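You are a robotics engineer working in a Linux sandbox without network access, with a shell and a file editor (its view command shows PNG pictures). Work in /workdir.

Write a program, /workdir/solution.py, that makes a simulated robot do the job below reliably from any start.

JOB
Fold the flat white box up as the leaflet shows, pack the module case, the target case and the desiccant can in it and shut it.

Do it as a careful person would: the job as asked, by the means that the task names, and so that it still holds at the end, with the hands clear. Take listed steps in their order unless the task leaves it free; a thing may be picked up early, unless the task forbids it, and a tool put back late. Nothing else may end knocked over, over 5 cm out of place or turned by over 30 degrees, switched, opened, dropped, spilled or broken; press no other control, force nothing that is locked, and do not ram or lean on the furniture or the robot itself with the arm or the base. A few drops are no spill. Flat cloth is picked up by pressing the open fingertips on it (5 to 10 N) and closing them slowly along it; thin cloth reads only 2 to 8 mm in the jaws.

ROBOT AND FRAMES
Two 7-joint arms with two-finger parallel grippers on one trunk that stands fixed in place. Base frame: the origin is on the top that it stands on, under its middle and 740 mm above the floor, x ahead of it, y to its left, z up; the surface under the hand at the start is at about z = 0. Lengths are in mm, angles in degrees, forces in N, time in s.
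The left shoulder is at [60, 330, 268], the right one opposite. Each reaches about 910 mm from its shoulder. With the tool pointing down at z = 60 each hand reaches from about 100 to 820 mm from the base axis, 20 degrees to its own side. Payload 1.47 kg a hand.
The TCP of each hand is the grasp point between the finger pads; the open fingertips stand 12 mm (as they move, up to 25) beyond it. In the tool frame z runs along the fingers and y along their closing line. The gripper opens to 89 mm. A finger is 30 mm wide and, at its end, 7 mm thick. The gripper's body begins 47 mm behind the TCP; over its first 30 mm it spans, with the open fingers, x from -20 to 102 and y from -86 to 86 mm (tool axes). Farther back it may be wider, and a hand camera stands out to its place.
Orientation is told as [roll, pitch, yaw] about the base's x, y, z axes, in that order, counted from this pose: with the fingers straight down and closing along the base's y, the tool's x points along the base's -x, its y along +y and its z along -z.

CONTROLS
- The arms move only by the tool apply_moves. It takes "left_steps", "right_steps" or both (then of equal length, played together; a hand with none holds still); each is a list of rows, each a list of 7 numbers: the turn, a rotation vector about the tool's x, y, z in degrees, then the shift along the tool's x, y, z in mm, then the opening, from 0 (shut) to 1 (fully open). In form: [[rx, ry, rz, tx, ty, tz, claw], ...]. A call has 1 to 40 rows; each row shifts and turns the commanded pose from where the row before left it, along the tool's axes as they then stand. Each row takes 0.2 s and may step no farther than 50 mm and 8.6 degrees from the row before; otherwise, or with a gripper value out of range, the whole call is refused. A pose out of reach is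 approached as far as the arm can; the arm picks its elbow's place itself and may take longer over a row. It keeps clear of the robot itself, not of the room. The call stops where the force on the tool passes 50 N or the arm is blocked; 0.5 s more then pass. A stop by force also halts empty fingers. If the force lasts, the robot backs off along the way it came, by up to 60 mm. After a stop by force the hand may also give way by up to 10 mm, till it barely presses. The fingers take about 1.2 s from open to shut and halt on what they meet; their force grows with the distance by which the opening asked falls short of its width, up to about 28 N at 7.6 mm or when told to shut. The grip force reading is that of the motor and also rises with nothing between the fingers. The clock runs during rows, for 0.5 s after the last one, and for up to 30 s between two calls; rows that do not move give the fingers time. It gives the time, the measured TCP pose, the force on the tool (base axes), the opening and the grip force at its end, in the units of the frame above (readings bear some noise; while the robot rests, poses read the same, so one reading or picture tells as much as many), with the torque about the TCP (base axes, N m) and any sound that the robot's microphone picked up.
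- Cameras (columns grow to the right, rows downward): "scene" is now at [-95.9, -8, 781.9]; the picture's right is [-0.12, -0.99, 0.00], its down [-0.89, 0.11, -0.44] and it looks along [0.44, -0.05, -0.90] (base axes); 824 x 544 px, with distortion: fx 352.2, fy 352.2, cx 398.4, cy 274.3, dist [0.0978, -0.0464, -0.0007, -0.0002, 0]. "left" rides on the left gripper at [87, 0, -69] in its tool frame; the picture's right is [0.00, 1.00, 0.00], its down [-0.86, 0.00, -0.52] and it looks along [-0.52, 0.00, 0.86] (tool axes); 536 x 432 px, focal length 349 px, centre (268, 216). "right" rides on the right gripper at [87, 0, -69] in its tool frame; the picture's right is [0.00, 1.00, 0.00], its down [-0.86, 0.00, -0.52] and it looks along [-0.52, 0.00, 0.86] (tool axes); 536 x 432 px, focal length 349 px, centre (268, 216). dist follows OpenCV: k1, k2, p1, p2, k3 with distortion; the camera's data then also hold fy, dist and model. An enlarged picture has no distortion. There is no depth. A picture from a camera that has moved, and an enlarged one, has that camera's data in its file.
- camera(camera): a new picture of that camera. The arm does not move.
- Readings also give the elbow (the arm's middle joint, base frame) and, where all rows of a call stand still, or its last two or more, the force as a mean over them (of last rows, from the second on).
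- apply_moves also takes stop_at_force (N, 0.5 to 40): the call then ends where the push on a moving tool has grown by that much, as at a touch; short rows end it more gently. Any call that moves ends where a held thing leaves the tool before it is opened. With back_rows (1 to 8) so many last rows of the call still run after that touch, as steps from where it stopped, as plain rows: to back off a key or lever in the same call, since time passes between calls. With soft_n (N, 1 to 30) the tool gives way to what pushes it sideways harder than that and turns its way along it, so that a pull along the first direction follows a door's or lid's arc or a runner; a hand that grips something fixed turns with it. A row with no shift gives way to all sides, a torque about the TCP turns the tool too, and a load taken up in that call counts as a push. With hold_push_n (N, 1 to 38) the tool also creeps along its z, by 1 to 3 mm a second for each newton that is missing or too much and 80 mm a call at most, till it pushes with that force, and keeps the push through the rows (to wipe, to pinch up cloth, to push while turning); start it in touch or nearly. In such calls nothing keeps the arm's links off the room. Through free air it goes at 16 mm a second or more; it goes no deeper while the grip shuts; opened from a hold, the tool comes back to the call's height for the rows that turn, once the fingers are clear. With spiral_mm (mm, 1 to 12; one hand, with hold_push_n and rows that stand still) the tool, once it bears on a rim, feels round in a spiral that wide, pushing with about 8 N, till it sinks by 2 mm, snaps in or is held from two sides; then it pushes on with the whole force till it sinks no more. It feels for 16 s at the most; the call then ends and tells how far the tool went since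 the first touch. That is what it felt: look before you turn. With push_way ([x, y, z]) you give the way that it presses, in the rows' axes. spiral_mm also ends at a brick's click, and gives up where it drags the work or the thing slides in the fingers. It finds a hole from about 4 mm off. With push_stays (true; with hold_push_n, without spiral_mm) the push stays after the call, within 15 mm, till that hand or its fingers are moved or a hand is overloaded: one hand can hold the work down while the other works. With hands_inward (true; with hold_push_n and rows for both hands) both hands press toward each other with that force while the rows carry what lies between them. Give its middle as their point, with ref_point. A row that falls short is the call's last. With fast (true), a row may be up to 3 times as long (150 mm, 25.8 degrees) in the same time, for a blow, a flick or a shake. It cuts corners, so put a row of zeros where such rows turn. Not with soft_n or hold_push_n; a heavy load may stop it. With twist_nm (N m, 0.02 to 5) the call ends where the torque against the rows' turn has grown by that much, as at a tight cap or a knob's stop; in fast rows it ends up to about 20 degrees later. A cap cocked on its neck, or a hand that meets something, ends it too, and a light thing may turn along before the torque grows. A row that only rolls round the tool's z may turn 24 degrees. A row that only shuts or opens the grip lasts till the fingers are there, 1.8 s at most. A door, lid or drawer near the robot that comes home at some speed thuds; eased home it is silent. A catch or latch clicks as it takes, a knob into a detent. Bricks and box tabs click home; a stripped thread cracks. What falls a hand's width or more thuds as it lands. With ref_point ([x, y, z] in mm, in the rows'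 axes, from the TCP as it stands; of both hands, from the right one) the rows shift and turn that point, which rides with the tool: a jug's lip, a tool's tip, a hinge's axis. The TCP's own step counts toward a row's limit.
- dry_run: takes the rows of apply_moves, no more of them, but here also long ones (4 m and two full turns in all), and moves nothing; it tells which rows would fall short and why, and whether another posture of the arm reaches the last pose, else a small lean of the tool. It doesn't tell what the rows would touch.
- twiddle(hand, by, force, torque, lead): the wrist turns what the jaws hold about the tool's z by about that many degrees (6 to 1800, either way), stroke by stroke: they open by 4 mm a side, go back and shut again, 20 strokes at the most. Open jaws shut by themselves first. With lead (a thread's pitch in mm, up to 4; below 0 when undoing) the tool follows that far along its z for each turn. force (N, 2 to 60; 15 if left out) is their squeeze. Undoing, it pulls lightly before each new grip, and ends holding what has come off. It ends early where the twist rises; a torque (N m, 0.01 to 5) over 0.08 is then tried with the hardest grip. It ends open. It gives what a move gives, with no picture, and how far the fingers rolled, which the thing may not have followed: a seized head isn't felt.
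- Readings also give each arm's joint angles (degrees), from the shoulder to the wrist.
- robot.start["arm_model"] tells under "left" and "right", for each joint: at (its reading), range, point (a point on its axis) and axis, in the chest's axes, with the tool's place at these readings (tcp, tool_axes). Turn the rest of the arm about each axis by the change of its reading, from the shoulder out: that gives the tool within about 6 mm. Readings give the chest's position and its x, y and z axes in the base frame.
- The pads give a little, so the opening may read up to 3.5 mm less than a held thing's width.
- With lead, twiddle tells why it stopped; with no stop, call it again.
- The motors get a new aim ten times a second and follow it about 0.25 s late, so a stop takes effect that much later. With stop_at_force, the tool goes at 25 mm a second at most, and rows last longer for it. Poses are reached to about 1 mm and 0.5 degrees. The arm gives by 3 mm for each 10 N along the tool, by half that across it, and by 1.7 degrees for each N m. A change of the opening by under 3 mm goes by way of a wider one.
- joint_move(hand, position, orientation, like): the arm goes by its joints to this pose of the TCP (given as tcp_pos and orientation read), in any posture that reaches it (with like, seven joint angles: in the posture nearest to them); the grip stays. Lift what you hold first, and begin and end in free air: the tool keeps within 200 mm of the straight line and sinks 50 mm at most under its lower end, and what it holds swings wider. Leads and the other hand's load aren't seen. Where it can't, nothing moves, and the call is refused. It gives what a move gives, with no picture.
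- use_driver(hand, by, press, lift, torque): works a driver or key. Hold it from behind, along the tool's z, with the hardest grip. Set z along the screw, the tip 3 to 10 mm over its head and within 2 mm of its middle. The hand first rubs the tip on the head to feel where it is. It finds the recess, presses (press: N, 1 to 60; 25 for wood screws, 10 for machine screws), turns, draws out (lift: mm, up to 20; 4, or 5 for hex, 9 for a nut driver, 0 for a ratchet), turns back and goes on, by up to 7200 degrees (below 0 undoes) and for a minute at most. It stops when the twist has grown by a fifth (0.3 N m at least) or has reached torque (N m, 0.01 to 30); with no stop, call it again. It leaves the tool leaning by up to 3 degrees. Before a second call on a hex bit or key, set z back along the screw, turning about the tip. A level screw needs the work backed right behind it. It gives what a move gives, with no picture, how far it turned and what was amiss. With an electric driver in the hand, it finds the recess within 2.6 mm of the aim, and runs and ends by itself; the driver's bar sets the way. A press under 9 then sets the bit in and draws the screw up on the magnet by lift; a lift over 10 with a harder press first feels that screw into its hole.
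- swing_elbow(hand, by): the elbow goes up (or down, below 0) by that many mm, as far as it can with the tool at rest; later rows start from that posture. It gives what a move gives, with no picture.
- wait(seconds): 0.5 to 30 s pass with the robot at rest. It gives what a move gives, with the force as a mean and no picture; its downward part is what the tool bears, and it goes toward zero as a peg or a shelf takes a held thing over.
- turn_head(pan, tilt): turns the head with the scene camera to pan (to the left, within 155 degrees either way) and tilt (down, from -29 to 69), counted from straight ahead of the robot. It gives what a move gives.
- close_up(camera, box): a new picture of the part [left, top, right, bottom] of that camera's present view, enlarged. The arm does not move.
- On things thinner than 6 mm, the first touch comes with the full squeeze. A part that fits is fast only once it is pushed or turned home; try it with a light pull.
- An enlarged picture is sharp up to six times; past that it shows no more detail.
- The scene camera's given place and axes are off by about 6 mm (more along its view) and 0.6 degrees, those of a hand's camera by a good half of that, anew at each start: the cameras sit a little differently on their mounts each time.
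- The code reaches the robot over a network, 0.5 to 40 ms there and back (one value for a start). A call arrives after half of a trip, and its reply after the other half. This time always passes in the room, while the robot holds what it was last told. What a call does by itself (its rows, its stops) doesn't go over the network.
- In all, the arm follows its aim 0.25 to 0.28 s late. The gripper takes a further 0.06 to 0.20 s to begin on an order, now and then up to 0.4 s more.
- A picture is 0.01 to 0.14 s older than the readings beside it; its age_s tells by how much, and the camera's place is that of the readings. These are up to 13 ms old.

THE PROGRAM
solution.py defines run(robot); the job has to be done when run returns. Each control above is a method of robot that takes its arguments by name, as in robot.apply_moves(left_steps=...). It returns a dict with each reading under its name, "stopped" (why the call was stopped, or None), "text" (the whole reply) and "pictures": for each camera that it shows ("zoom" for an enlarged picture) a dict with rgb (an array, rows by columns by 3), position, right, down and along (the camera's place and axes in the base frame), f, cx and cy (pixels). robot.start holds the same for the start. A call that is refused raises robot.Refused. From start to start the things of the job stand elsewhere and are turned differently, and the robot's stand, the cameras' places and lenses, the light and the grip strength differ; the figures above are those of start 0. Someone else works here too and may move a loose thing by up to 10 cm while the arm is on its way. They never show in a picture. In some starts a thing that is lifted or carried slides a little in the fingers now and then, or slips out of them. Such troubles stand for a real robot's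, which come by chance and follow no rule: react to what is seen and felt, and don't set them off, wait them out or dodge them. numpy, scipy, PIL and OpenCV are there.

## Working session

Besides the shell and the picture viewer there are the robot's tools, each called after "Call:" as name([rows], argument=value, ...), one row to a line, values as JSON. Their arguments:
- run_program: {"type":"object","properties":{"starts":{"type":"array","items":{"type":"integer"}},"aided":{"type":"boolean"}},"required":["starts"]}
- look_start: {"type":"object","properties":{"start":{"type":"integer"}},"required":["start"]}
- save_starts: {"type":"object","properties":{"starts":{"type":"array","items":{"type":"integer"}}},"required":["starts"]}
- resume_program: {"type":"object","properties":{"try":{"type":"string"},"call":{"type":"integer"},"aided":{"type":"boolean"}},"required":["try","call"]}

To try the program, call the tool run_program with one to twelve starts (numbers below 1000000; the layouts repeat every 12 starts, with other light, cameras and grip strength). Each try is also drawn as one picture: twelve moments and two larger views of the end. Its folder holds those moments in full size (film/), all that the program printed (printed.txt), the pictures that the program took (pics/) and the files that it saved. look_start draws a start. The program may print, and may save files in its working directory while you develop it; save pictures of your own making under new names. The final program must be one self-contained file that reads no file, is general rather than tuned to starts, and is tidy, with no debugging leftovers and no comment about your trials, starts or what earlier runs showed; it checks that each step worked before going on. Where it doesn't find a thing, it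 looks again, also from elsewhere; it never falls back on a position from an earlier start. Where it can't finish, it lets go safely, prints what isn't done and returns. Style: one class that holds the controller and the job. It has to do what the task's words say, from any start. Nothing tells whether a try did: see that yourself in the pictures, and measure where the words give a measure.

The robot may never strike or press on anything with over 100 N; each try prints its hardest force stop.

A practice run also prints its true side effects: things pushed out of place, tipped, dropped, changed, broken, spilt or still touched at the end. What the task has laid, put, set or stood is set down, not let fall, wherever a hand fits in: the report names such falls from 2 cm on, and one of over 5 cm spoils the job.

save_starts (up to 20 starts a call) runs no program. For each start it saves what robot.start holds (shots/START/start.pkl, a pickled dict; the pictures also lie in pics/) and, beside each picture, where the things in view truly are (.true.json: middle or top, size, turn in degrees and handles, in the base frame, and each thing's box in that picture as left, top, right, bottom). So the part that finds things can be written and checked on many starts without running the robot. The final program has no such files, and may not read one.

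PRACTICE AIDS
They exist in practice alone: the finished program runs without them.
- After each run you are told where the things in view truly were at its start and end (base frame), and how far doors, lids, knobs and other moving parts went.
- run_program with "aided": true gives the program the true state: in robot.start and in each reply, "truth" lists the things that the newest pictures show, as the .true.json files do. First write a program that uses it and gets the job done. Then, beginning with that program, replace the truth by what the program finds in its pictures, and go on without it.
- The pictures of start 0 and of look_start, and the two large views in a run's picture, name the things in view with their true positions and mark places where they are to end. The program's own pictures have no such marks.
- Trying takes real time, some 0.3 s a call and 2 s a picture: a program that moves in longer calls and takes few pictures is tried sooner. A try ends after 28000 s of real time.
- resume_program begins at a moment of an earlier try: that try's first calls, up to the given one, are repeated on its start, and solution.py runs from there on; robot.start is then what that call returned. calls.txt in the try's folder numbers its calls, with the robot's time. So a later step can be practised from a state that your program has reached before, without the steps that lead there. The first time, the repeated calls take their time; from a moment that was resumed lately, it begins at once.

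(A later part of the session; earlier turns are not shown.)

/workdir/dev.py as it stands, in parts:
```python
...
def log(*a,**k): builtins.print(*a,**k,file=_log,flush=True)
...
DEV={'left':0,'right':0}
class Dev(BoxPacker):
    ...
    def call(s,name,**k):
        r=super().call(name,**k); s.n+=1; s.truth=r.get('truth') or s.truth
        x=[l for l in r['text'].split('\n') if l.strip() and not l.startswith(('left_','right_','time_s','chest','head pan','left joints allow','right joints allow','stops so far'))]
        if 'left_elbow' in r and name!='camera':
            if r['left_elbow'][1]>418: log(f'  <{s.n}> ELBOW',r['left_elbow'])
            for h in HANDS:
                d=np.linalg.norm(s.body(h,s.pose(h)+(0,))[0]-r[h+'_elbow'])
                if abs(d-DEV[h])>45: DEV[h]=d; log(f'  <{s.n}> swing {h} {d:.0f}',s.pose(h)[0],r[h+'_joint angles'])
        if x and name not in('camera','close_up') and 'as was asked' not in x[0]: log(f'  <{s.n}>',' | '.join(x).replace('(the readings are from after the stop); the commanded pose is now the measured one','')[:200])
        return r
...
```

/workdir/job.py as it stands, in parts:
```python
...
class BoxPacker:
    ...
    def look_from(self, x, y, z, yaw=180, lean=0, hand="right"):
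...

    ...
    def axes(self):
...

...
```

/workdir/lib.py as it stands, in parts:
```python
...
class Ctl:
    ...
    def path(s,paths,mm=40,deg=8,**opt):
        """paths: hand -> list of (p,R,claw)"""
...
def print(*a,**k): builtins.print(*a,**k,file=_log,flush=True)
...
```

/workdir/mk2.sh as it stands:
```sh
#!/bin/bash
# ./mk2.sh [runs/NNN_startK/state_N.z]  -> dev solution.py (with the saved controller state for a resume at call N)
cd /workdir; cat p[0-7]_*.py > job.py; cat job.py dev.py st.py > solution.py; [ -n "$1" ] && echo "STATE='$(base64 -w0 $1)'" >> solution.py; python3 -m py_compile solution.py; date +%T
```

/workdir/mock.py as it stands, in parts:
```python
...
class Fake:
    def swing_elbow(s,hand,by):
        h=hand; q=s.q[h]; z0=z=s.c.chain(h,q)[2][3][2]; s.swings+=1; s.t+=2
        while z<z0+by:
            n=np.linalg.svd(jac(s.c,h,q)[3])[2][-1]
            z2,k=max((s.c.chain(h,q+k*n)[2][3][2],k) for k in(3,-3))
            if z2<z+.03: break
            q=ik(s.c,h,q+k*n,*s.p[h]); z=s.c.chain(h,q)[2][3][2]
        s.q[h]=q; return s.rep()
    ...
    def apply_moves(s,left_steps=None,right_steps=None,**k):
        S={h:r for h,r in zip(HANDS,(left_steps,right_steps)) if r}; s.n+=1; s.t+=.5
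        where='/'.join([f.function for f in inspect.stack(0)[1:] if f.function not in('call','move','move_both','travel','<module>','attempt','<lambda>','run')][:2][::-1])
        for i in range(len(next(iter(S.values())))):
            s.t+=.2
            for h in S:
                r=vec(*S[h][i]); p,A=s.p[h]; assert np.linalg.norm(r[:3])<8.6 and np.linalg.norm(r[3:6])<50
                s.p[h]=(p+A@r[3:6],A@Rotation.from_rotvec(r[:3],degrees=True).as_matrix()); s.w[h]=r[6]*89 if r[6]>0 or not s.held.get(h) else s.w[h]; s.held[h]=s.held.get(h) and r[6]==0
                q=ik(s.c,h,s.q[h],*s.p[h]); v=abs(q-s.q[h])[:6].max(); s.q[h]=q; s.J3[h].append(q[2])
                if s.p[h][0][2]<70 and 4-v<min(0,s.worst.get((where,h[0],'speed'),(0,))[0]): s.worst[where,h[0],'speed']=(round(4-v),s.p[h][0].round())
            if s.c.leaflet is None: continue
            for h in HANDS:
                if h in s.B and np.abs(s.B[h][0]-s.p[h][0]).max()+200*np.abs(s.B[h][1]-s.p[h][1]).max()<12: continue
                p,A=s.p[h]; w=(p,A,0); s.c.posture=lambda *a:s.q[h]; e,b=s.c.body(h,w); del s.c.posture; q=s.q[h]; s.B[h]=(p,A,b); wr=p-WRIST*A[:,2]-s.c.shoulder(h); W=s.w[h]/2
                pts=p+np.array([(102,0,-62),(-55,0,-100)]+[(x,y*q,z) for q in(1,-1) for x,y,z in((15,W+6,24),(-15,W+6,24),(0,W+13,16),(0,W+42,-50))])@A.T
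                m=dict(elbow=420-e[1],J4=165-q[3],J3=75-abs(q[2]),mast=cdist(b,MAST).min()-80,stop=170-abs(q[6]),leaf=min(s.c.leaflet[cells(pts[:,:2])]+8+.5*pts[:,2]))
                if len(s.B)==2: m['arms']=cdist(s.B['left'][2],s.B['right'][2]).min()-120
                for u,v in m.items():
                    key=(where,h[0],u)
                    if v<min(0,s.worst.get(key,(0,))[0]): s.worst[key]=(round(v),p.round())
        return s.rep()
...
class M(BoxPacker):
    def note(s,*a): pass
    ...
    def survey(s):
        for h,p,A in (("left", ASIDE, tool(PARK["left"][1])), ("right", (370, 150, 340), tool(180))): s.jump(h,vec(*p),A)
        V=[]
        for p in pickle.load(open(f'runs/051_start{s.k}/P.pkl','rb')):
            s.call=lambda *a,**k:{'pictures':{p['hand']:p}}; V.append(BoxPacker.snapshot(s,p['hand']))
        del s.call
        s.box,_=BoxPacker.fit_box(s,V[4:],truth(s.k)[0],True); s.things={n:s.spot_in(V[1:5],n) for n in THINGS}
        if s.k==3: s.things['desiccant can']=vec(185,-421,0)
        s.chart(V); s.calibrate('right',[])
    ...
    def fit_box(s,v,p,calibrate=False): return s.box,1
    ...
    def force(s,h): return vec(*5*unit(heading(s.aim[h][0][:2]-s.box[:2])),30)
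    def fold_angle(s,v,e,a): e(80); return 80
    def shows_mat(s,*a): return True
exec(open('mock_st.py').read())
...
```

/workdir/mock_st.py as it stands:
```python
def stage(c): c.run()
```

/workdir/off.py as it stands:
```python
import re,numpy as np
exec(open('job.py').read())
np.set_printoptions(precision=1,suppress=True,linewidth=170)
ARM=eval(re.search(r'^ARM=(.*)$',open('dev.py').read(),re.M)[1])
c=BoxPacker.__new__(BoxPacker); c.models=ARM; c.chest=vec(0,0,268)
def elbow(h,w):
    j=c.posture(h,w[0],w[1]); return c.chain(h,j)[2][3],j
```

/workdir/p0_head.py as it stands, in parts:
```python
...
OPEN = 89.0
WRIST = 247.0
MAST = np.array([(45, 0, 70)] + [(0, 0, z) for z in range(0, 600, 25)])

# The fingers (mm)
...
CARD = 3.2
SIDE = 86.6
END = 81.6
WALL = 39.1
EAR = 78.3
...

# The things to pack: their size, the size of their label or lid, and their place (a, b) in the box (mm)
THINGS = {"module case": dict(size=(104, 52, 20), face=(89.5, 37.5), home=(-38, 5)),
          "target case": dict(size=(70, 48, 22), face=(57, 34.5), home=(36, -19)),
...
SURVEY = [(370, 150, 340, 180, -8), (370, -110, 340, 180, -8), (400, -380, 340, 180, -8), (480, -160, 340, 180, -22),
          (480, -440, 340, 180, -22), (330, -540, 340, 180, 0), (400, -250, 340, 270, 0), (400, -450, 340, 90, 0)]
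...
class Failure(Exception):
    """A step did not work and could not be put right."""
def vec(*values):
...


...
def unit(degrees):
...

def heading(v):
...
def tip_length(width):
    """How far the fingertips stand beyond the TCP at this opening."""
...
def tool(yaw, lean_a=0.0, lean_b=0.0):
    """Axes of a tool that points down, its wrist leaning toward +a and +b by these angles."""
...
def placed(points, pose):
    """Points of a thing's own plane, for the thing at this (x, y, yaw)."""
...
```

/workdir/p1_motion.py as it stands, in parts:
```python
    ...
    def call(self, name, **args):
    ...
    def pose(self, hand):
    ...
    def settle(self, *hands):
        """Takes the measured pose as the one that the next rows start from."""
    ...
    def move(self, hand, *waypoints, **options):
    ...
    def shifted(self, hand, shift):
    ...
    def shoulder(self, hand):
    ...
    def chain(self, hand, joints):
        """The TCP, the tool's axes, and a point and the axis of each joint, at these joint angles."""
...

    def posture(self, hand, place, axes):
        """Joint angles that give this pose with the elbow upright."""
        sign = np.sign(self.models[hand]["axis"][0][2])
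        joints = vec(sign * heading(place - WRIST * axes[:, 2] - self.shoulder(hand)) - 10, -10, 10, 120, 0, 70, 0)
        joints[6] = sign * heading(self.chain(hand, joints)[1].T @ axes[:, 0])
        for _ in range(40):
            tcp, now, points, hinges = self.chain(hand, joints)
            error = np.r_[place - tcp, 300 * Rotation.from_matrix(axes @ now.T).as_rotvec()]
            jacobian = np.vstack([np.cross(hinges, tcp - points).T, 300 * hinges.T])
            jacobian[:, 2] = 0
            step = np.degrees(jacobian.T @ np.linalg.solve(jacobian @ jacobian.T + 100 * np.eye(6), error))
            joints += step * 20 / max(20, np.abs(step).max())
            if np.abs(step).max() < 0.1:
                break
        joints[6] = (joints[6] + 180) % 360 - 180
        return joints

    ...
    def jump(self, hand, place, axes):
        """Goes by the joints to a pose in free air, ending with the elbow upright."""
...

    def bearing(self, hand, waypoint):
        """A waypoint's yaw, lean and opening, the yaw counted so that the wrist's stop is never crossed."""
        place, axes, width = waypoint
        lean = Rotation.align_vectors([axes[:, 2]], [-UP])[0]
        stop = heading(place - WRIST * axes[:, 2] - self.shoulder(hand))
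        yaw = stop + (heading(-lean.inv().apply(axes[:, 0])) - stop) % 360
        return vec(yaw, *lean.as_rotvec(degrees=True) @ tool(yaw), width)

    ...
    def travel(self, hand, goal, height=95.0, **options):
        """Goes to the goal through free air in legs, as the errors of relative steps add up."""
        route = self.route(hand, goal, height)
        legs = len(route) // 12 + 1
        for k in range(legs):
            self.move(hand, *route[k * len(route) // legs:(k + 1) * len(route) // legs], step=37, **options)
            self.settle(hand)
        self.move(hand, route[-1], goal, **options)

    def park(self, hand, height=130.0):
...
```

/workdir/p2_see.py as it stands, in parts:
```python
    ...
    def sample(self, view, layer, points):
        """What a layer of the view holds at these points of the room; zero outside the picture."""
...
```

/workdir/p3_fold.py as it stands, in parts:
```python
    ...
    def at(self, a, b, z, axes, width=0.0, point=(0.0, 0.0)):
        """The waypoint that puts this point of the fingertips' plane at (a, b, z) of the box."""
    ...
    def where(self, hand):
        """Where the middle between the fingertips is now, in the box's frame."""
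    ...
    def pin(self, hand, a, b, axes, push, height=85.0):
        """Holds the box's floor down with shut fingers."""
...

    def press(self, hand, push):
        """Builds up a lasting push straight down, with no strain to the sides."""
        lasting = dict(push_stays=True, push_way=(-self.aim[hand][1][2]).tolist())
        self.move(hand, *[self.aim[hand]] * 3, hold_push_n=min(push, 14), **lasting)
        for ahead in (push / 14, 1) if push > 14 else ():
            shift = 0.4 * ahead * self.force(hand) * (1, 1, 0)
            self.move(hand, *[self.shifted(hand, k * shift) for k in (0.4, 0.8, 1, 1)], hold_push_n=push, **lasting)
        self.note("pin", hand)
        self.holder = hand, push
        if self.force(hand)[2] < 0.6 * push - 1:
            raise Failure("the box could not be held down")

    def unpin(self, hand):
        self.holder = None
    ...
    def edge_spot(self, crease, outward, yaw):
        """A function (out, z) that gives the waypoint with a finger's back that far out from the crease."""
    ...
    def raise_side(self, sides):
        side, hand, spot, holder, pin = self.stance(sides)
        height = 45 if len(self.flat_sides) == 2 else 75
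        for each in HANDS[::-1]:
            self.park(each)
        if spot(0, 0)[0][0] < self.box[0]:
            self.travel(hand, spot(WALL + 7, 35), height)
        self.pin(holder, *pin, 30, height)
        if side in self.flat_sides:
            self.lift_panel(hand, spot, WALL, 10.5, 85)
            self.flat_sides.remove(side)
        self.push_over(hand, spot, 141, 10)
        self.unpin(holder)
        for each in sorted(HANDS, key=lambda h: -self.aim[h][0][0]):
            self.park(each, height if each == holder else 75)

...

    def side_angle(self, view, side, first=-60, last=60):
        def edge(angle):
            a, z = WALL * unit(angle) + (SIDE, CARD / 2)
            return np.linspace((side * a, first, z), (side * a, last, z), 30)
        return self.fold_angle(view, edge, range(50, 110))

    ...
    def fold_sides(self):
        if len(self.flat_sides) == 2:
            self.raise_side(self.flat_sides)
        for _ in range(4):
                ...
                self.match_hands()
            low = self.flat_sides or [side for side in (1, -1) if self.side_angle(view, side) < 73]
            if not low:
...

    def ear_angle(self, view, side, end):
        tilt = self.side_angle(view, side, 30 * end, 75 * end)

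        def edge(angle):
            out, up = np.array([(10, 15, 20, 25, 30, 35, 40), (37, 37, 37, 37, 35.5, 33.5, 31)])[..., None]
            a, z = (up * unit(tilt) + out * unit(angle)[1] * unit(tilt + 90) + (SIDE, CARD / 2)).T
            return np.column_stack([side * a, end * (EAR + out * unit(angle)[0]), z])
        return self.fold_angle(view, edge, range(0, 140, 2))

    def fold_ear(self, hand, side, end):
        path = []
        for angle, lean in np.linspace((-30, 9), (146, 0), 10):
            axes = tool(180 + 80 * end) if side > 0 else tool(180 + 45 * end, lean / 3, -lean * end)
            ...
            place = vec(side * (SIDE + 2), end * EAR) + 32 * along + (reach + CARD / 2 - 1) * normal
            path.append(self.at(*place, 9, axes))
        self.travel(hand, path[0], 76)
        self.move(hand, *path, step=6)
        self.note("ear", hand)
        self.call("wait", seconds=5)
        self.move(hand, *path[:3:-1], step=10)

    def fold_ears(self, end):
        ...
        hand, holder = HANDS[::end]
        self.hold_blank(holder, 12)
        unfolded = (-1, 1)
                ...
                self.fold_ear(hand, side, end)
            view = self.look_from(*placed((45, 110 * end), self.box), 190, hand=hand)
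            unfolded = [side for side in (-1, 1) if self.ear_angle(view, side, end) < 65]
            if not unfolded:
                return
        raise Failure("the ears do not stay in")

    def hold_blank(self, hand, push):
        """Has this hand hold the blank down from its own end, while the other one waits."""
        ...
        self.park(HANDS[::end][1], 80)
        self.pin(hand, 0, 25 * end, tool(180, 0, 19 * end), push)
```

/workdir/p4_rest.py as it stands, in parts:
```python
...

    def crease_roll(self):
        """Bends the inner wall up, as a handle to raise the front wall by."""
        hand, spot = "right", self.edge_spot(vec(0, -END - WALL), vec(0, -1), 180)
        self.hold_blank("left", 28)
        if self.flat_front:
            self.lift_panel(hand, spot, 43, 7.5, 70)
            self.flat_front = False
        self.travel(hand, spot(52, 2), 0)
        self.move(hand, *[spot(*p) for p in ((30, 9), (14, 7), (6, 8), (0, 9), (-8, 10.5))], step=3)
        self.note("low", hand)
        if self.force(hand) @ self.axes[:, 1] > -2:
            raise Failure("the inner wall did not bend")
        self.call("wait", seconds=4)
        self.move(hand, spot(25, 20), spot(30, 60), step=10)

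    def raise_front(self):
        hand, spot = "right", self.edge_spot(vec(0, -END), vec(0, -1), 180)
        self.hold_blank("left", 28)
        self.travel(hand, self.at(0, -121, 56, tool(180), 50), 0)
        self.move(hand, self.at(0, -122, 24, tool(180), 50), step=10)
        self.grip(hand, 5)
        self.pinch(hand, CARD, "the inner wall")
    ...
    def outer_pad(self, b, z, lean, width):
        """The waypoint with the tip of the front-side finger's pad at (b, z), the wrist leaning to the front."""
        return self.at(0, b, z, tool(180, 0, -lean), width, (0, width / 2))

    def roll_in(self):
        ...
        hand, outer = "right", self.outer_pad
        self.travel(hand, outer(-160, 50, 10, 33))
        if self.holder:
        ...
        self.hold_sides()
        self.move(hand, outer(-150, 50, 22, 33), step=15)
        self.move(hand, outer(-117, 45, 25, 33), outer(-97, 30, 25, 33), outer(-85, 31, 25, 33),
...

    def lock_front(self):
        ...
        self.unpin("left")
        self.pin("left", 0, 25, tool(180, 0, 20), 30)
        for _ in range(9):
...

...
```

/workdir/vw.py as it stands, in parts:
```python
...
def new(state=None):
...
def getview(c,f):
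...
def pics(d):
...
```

```bash
cd /workdir && cat runs/05[123]*/log.txt | grep swing | python3 -c "
import sys,re
L=[(eval(re.findall(r'\[[^\]]*,[^\]]*\]',l)[0]),l.strip()) for l in sys.stdin if ',' in l]
L.sort(key=lambda x:-x[0][3])
for q,l in L[:8]: print(l)
print()
for q,l in [x for x in L if 'right' in x[1]][:6]: print(l)"; grep -h -E "body|SHORT" runs/0[1-4]*/log.txt runs/05[0-2]*/log.txt | cut -c1-200 | head -12; grep -n "J{" runs/033_start5/solution.py | cut -c1-300
```

```text
<251> swing right 104 [ 229.6 -161.8   43.8] [-102.9, 27.4, 136.4, 173.3, -35.7, 32.5, 67.9]
<266> swing right 110 [ 228.5 -140.2   86.5] [-104.3, 34.1, 146.9, 169.6, -27.2, 42.8, 67.4]
<183> swing left 73 [182.3 117.8  28.5] [13.2, -20.6, 56.9, 168.8, 34.2, 31.9, 82.0]
<249> swing right 244 [ 247.6 -131.7   93.6] [-87.5, 54.6, 116.1, 168.6, -55.6, 49.9, 80.9]
<392> swing right 240 [ 247.  -132.3   92.1] [-87.6, 53.8, 116.1, 168.5, -54.8, 49.4, 79.5]
<309> swing right 66 [ 230.7 -125.1   24.4] [-85.9, 13.9, 128.6, 168.2, -29.1, 24.1, 72.5]
<325> swing right 445 [ 227.5 -132.6   93.3] [-70.2, 102.4, 104.6, 168.1, -79.9, 94.9, 99.3]
<268> swing right 243 [ 248.9 -133.    96.5] [-87.8, 54.9, 116.9, 168.1, -54.3, 50.9, 80.0]

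<251> swing right 104 [ 229.6 -161.8   43.8] [-102.9, 27.4, 136.4, 173.3, -35.7, 32.5, 67.9]
<266> swing right 110 [ 228.5 -140.2   86.5] [-104.3, 34.1, 146.9, 169.6, -27.2, 42.8, 67.4]
<249> swing right 244 [ 247.6 -131.7   93.6] [-87.5, 54.6, 116.1, 168.6, -55.6, 49.9, 80.9]
<392> swing right 240 [ 247.  -132.3   92.1] [-87.6, 53.8, 116.1, 168.5, -54.8, 49.4, 79.5]
<309> swing right 66 [ 230.7 -125.1   24.4] [-85.9, 13.9, 128.6, 168.2, -29.1, 24.1, 72.5]
<325> swing right 445 [ 227.5 -132.6   93.3] [-70.2, 102.4, 104.6, 168.1, -79.9, 94.9, 99.3]
  <19> SHORT [('left', array([-151.9, -135.8,  -30.4]), [40.7, -40.4, 27.7, 162.1, 17.7, 54.9, -16.4])]
  <20> SHORT [('left', array([ 1.5,  6.9, -8.3]), [11.8, -33.9, 9.4, 156.5, 5.6, 57.5, -13.5])]
  <36> SHORT [('left', array([173.7, 124.5, 108.2]), [24.1, -28.8, 17.5, 157.3, 10.4, 51.0, -17.1])]
  <62> SHORT [('left', array([ -3.9,   1.8, -10.8]), [30.5, -7.7, 27.6, 164.0, 48.9, 14.8, 12.1])]
  <78> SHORT [('right', array([ -4.3,  -4. , -11.9]), [45.5, -2.7, 14.8, 160.2, 43.1, 12.0, 18.7])]
  <44> SHORT [('left', array([ 5.2, -2.3,  1.3]), [41.6, -6.2, 41.7, 158.4, 8.0, 26.0, -13.8])]
  <98> right hand out of reach, approached as far as the arm can: row 6 (row 6: the arm would meet the robot's body; short by 3.0 mm and 6.0 degrees)
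  <98> SHORT [('right', array([0.7, 7.1, 6.2]), [22.7, -28.7, 15.2, 176.0, 69.5, 32.6, -23.5])]
  <194> SHORT [('left', array([11.7, -3.1,  1.6]), [42.9, 20.3, 20.8, 99.5, -18.5, 79.1, -27.8])]
  <211> SHORT [('left', array([98.7,  3.1, 30.8]), [45.4, -14.1, 15.5, 129.1, 4.0, 64.3, -19.2])]
  <58> left hand out of reach, approached as far as the arm can: row 11 (row 11: the arm would meet the robot's body; short by 1.0 mm and 0.0 degrees)
  <58> SHORT [('left', array([-36.8, -26.5,  -5. ]), [15.5, 18.8, 51.2, 136.8, -26.4, 33.7, 34.2])]
432:        log(f"[{s.n} {s.state['time_s']:.0f}s] {tag}",*[f"{h[0]} at{s.where(h)} F{s.axes.T@s.force(h)} w{s.state[h+'_width']} J{s.state[h+'_joint angles'][2]:.0f},{s.state[h+'_joint angles'][6]:.0f}" for h in hands],'|',' '.join(f"{a}={T[k]['now']:.0f}" for k,a in AB.items() if k in T and abs(T[
```

```bash
cd /workdir
python3 - <<'E'
s=open('p1_motion.py').read()
s=s.replace('''    def posture(self, hand, place, axes):
        """Joint angles that give this pose with the elbow upright."""
        sign = np.sign(self.models[hand]["axis"][0][2])
        joints = vec(sign * heading(place - WRIST * axes[:, 2] - self.shoulder(hand)) - 10, -10, 10, 120, 0, 70, 0)
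''','''    def posture(self, hand, place, axes):
        """Joint angles that give this pose with the elbow upright."""
        sign, twist = np.sign(self.models[hand]["axis"][0][2]), TWIST[hand]
        joints = vec(sign * heading(place - WRIST * axes[:, 2] - self.shoulder(hand)) - twist, -10, twist, 120, 0, 70, 0)
''')
s=s.replace('''    def bearing(self''','''    def raise_elbow(self, hand):
        """Brings the elbow back up where the moves have twisted the upper arm."""
        joints = vec(*self.state[hand + "_joint angles"])
        if abs(joints[2] - TWIST[hand]) > 22:
            now, upright = (self.chain(hand, each)[2][3, 2] for each in (joints, self.posture(hand, *self.pose(hand))))
            with suppress(self.robot.Refused):
                self.call("swing_elbow", hand=hand, by=float(upright - now + 10 * (joints[2] * TWIST[hand] <= 0)))
            self.settle(hand)

    def bearing(self''')
s=s.replace('''        legs = len(route) // 12 + 1
''','''        legs = len(route) // 7 + 1
''').replace('''step=37, **options)
            self.settle(hand)
''','''step=37, **options)
            self.settle(hand)
            self.raise_elbow(hand)
''')
open('p1_motion.py','w').write(s)
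s=open('p0_head.py').read()
s=s.replace("WRIST = 247.0\n","WRIST = 247.0\nTWIST = {\"left\": 15.0, \"right\": 0.0}\n")
open('p0_head.py','w').write(s)
s=open('mock.py').read()
s=s.replace('''("right", (370, 150, 340), tool(180))): s.jump(h,vec(*p),A)
''','''("right", (400, -380, 340), tool(180))): s.jump(h,vec(*p),A)
        for p in SURVEY[4::-1]: s.look_from(*p)
''').replace("J4=165-q[3],J3=75-abs(q[2])","J4=174-q[3],J3=55-abs(q[2])").replace("4-v","7-v")
open('mock.py','w').write(s)
E
./mk2.sh; (python3 mock.py 0 > m1.txt 2>&1 &  python3 mock.py 3 > m2.txt 2>&1; wait); cat m1.txt m2.txt
```

```text
19:18:55
Still running in the background as job /tmp/bash_jobs.1000/a0ffdbe7799e (pid 7252).
```

```bash
kill -- -$(cat /tmp/bash_jobs.1000/a0ffdbe7799e/pid); cd /workdir && sed -i 's/        while z<z0+by:/        for _ in range(60):\n            if z>=z0+by: break/' mock.py && (timeout 200 python3 mock.py 0 > m1.txt 2>&1 &  timeout 200 python3 mock.py 3 > m2.txt 2>&1; wait); cat m1.txt m2.txt
```

```text
The box is folded, packed and shut.
0 calls 512 t 941 swings 19 [('left', -28, 57), ('right', -43, 35)]
    bring_in/carry r stop -3 [136.  34.  44.]
    bring_in/carry r speed -2 [136.  34.  63.]
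    hold_blank/pin r speed -5 [224. -17.  38.]
    fold_ears/look_from l elbow -16 [269. 126. 190.]
    hold_blank/unpin r speed -2 [224. -17.  47.]
    hold_blank/pin l speed -6 [224.  49.  38.]
    crease_roll/lift_panel r J4 -2 [ 224. -162.   28.]
    stage/crease_roll r speed -4 [ 224. -163.   26.]
    stage/crease_roll r J4 -2 [ 224. -163.   26.]
    lock_front/roll_in r J4 -8 [ 224. -128.   79.]
    roll_in/unpin l speed -3 [224.  55.  38.]
    lock_front/pin l speed -9 [224.  49.  38.]
    lock_front/unpin l speed -6 [224.  56.  47.]
    lock_front/park l elbow -24 [234.  83. 135.]
    stage/bend_wing l arms -9 [315.  -5. 184.]
    stage/bend_wing l J3 -2 [157.  -5. 184.]
    pack/put_in r speed -4 [ 308. -313.   63.]
    stage/shut r speed -6 [ 270. -123.   55.]
The box is folded, packed and shut.
3 calls 515 t 956 swings 27 [('left', -10, 54), ('right', -49, 30)]
    hold_blank/pin r speed -3 [244. -17.  38.]
    hold_blank/pin l speed -4 [244.  49.  38.]
    stage/crease_roll r speed -3 [ 244. -163.   26.]
    lock_front/roll_in r J4 -5 [ 244. -128.   79.]
    lock_front/pin l speed -4 [244.  49.  38.]
    stage/bend_wing l arms -9 [335.  -5. 184.]
    put_in/set_aside r speed -2 [ 231. -326.   65.]
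    pack/put_in r speed -2 [ 360. -340.   62.]
    stage/shut r speed -6 [ 270. -123.   55.]
```

```bash
cd /workdir && cat > ed.py <<'E'
def sub(f,a,b,n=1):
    s=open(f).read(); assert a in s,(f,a[:60]); open(f,'w').write(s.replace(a,b) if n==0 else s.replace(a,b,n))
def meth(f,name,new):
    import re
    s=open(f).read(); m=re.search(r'(    @\w+\n)?    def '+name+r'\(.*?(?=\n    def |\n    @|\n    # -|\Z)',s,re.S); assert m,name
    open(f,'w').write(s[:m.start()]+new.lstrip('\n')+s[m.end():] if new else s[:m.start()]+s[m.end()+1:])
E
python3 - <<'E'
from ed import *
sub('p0_head.py','"left": 15.0','"left": 24.0')
meth('p1_motion.py','raise_elbow','''
    def raise_elbow(self, hand):
        """Brings the elbow back up where the moves have twisted the upper arm."""
        joints = vec(*self.state[hand + "_joint angles"])
        if abs(joints[2] - TWIST[hand]) > 20 and abs(joints[2]) > 5:
            goal = self.posture(hand, *self.pose(hand))
            now, wanted = (self.chain(hand, each)[2][3, 2] for each in (joints, goal))
            with suppress(self.robot.Refused):
                self.call("swing_elbow", hand=hand, by=float(wanted - now + 20 * (joints[2] * goal[2] <= 0)))
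            self.settle(hand)
''')
meth('p3_fold.py','press','''
    def press(self, hand, push):
        """Builds up a lasting push straight down, by and by, with no strain to the sides."""
        lasting = dict(push_stays=True, push_way=(-self.aim[hand][1][2]).tolist())
        self.move(hand, *[self.aim[hand]] * 3, hold_push_n=min(push, 12), **lasting)
        for force in np.arange(push, 13, -4.5)[::-1].tolist():
            shift = 0.35 * self.force(hand) * (1, 1, 0)
            self.move(hand, *[self.shifted(hand, k * shift) for k in (0.5, 1, 1, 1)], hold_push_n=force, **lasting)
        self.note("pin", hand)
        self.holder = hand, push
        if self.force(hand)[2] < 0.6 * push - 1:
            raise Failure("the box could not be held down")
''')
meth('p3_fold.py','lift_panel','''
    def meet_edge(self, hand, spot, reach, push):
        """Slides a finger over the mat to a panel's edge and presses on that.

        Gives how much farther out than expected the edge is, and how far the arm gives for each newton."""
        outward = spot(1, 0)[0] - spot(0, 0)[0]
        self.move(hand, spot(reach + 7, 20), spot(reach + 7, 6), step=8)
        self.move(hand, spot(reach + 7, 0), step=3)
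        out = reach - 4
        self.move(hand, spot(reach + 7, 0), spot(out, 0), step=1.2, hold_push_n=2)
        self.note("edge", hand)
        if self.where(hand)[2] > 2:
            raise Failure("the finger did not get down beside the panel")
        for _ in range(4):
            self.move(hand, *[spot(out, 2.5)] * 4)
            (place, axes), aim = self.pose(hand), self.aim[hand]
            force = self.force(hand) @ outward
            given = (place - aim[0] + tip_length(0) * (axes - aim[1])[:, 2]) @ outward
            give = np.clip(given / max(force, 1), 0.25, 0.8)
            self.note(f"squeeze {out - reach:.1f} {given:.1f} {force:.1f}", hand)
            out -= np.clip(give * (push - force), -8, 8)
            if abs(push - force) < 2:
                break
        return out + give * push - reach, give

    def lift_panel(self, hand, spot, path):
        """Takes a flat panel up by friction on its edge, through these (out, z, push)."""
        outward, (reach, _, push) = spot(1, 0)[0] - spot(0, 0)[0], path[0]
        self.travel(hand, spot(reach + 7, 20), 75)
        for harder in (1.0, 1.1, 1.2):
            offset, give = self.meet_edge(hand, spot, reach, harder * push)
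            arc = [spot(out + offset - give * harder * force, z) for out, z, force in path]
            self.move(hand, *arc[:4], step=3)
            self.note("lifted", hand)
            bent = self.force(hand) @ outward > 2
            if bent:
                self.move(hand, *arc[4:], step=3)
                self.note("on", hand)
            self.move(hand, spot(reach + 8, 0.8 * reach), step=8)
            self.settle(hand)
            self.note("rest")
            if bent:
                return
        raise Failure("a panel would not come up")
''')
sub('p0_head.py','''
# The things to pack''','''
# The ways of a fingertip that lifts a side and the inner wall: (out from the crease, up, push on the edge)
SIDE_LIFT = [(39.1, 2.5, 19), (38.1, 8.5, 19), (35.1, 17, 19), (30.8, 23.5, 18), (23, 27.5, 17), (13.7, 32.5, 16),
             (3.4, 35, 15)]
ROLL_LIFT = [(43, 2.5, 12), (42, 11, 12), (40, 19, 12), (37.5, 25, 12), (31, 32.5, 9.5), (23.3, 37, 8), (14.5, 39.5, 7)]

# The things to pack''')
sub('p3_fold.py','self.lift_panel(hand, spot, WALL, 10.5, 85)','self.lift_panel(hand, spot, SIDE_LIFT)')
meth('p3_fold.py','side_angle','''
    def side_stands(self, view, side):
        a, z = WALL * unit(68) + (SIDE, CARD / 2)
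        return self.shows_mat(view, (side * a, -60, z), (side * a, 60, z))
''')
sub('p3_fold.py','if self.side_angle(view, side) < 73]','if not self.side_stands(view, side)]')
meth('p3_fold.py','ear_angle','''
    def ear_angle(self, view, side, end):
        """How far the ear is folded in, by where its cut edge shows; 0 if that is not seen."""
        angles = np.arange(0, 130, 2)
        cos, sin = unit(angles[:, None])
        out, up = np.array([(10, 15, 20, 25, 30, 35, 40), (37, 37, 37, 37, 35.5, 33.5, 31)])
        a, z = np.tensordot(np.column_stack([unit(80), unit(170)]), np.broadcast_arrays(up, out * sin), 1)
        points = np.dstack([side * (a + SIDE), end * (EAR + out * cos), z + CARD / 2])
        scores = self.sample(view, "cut", points @ self.axes.T + (*self.box[:2], 0)).mean(1)
        self.note(f"angle {angles[scores.argmax()]} {scores.max():.2f} {np.median(scores):.2f}")
        return angles[scores.argmax()] if scores.max() > 0.06 else 0
''')
meth('p2_see.py','fold_angle','')
sub('p3_fold.py','path.append(self.at(*place, 9, axes))','path.append(self.at(*place, 16, axes))')
sub('p3_fold.py','self.move(hand, *path, step=6)','self.move(hand, *path, step=5)')
sub('p3_fold.py','self.move(hand, *path[:3:-1], step=10)','self.move(hand, *path[:3:-1], step=8)')
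sub('p3_fold.py','self.hold_blank(holder, 12)','self.hold_blank(holder, 16)')
sub('p3_fold.py','''190, hand=hand)
''','''190, hand=hand)
            pose, share = self.fit_box([view], self.box)
            self.note(f"refit {pose - self.box} {share:.2f}")
            if share < 0.15:
                raise Failure("the box has shifted")
            self.box = pose
''')
sub('p3_fold.py','placed((45, 110 * end), self.box), 190','placed((50, 95 * end), self.box), 190')
meth('p4_rest.py','crease_roll','''
    def crease_roll(self):
        """Bends the inner wall up over the front wall's top crease, as a handle to raise the front wall by."""
        hand, spot = "right", self.edge_spot(vec(self.off_middle(), -END - WALL), vec(0, -1), 180)
        self.hold_blank("left", 28)
        if self.flat_front:
            self.lift_panel(hand, spot, ROLL_LIFT)
            self.flat_front = False
        self.travel(hand, spot(54, 2), 0)
        for p in ((47, 2), (44, 7), (39, 13), (31, 17)), ((22, 13), (14, 6.5)), ((6, 7),), ((0, 8.5),), ((-8, 10.5),):
            self.move(hand, *[spot(*q) for q in p], step=3)
            self.note("low", hand)
        if self.force(hand) @ self.axes[:, 1] > -2:
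            raise Failure("the inner wall did not bend")
        self.call("wait", seconds=4)
        self.move(hand, spot(25, 20), spot(30, 60), step=10)

    def off_middle(self):
        """How far from its middle the front wall is worked on, for the right wrist to keep clear of its base."""
        return np.clip(255 - self.box[0], 0, 25)
''')
sub('p4_rest.py','return self.at(0, b, z, tool(180, 0, -lean), width, (0, width / 2))','return self.at(self.off_middle(), b, z, tool(180, 0, -lean), width, (0, width / 2))')
sub('p4_rest.py','outer(-160, 50, 10, 33)','outer(-150, 50, 8, 33)')
sub('p4_rest.py','self.move(hand, outer(-150, 50, 22, 33), step=15)','self.move(hand, outer(-128, 47, 20, 33), step=8, angle=4)')
sub('p4_rest.py','self.pin("left", 0, 25, tool(180, 0, 20), 30)','self.pin("left", self.off_middle(), 25, tool(180, 0, 20), 30)')
sub('p3_fold.py','self.pin(hand, 0, 25 * end,','self.pin(hand, self.off_middle(), 25 * end,')
sub('mock.py',"    def fold_angle(s,v,e,a): e(80); return 80\n","    def ear_angle(s,*a): return 80\n    def meet_edge(s,h,spot,reach,push): s.move(h,spot(reach,2),step=5); return 0,0\n")
sub('dev.py',"if abs(d-DEV[h])>45: DEV[h]=d;","if abs(d-DEV[h])>70 or name=='swing_elbow' and h==k['hand']: DEV[h]=d;")
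sub('dev.py',"""s.pose(h)[0],r[h+'_joint angles'])""","""s.pose(h)[0],r[h+'_joint angles'],*((f"by {k['by']:.0f} from J3 {old[h+'_joint angles'][2]} {r['time_s']-old['time_s']:.1f}s",s.pose(h)[0]-s.aim[h][0]) if name=='swing_elbow' else ()))""")
sub('dev.py',"        r=super().call(name,**k);","        old=s.state\n        try: r=super().call(name,**k)\n        except s.robot.Refused as e: log('REFUSED',name,e); raise\n        pass;")
E
./mk2.sh; (timeout 250 python3 mock.py 0 2 11 > m1.txt 2>&1 &  timeout 250 python3 mock.py 3 8 7 > m2.txt 2>&1; wait); cat m1.txt m2.txt | grep -v speed
cat > t1.py <<'E'
from vw import *
for k,n,m,e in ((27,146,169,195),(24,197,220,246),(25,171,243,269),(29,163,261,0),(31,191,214,0)):
    c=new(f'runs/053_start{k}/state_{n}.z'); P=pics(f'runs/053_start{k}'); c.note=lambda t:print(t,end='; ')
    v=getview(c,P[n]); print(k,[[x for x in range(60,90,2) if c.shows_mat(v,*[(s*(SIDE+WALL*unit(x)[0]),b,1.6+WALL*unit(x)[1]) for b in(-60,60)])][-1:] for s in(1,-1)])
    for q,end in((m,1),(e,-1)):
        if q:
            v=getview(c,P[q]); p,sh=c.fit_box([v],c.box); print('   ',p-c.box,round(sh,2),end=' '); c.box=p; [c.ear_angle(v,s,end) for s in(-1,1)]; print()
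E
timeout 100 python3 t1.py
```

```text
19:32:06
The box is folded, packed and shut.
0 calls 523 t 945 swings 21 [('left', -12, 54), ('right', -49, 31)]
    bring_in/carry r stop -3 [136.  34.  44.]
    lock_front/roll_in r J4 -2 [249. -99.  75.]
    stage/bend_wing l arms -9 [315.  -5. 184.]
The box is folded, packed and shut.
2 calls 520 t 935 swings 20 [('left', -9, 53), ('right', -49, 30)]
    stage/bend_wing l arms -9 [335.  -5. 184.]
The box is folded, packed and shut.
11 calls 495 t 896 swings 23 [('left', -11, 56), ('right', -45, 31)]
    stage/bend_wing l arms -9 [331. -13. 184.]
The box is folded, packed and shut.
3 calls 526 t 952 swings 26 [('left', -10, 54), ('right', -51, 28)]
    stage/bend_wing l arms -9 [335.  -5. 184.]
The box is folded, packed and shut.
8 calls 544 t 976 swings 23 [('left', -9, 53), ('right', -42, 28)]
    stage/bend_wing l arms -9 [335.  -5. 184.]
The box is folded, packed and shut.
7 calls 509 t 914 swings 18 [('left', -24, 60), ('right', -53, 34)]
    raise_side/pin l J3 -5 [304. 155. 119.]
    raise_side/park l elbow -2 [320. 330. 180.]
    carry/feel r mast -10 [131. -38.  47.]
    bring_in/carry r mast -3 [131. -39.  55.]
    stage/bend_wing l arms -9 [335.  -5. 184.]
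27 [[74], [78]]
    [ 5.47 -2.18 -1.41] 0.67 angle 94 0.33 0.01; angle 78 0.43 0.01; 
    [ 0.36 -0.68 -0.1 ] 0.31 angle 94 0.34 0.01; angle 84 0.42 0.01; 
24 [[72], [78]]
    [ 6.34 -0.4  -1.71] 0.5 angle 96 0.32 0.01; angle 80 0.42 0.01; 
    [ 0.32 -2.14  0.13] 0.31 angle 92 0.36 0.01; angle 84 0.43 0.01; 
25 [[64], [80]]
    [-1.86  3.03 -0.7 ] 0.61 angle 90 0.32 0.01; angle 82 0.35 0.01; 
    [-0.02 -1.75  0.05] 0.31 angle 90 0.33 0.01; angle 88 0.41 0.01; 
29 [[76], [76]]
    [-3.76  1.   -0.22] 0.64 angle 90 0.30 0.01; angle 88 0.46 0.01; 
31 [[76], [80]]
    [-42.36  15.03  -9.31] 0.04 angle 104 0.02 0.01; angle 34 0.01 0.01; 
```

```bash
cd /workdir && sed -i 's/WALL \* unit(68) + (SIDE/WALL * unit(58) + (SIDE/' p3_fold.py && ./mk2.sh && grep -c "unit(58)" solution.py
```

```text
19:37:35
1
```

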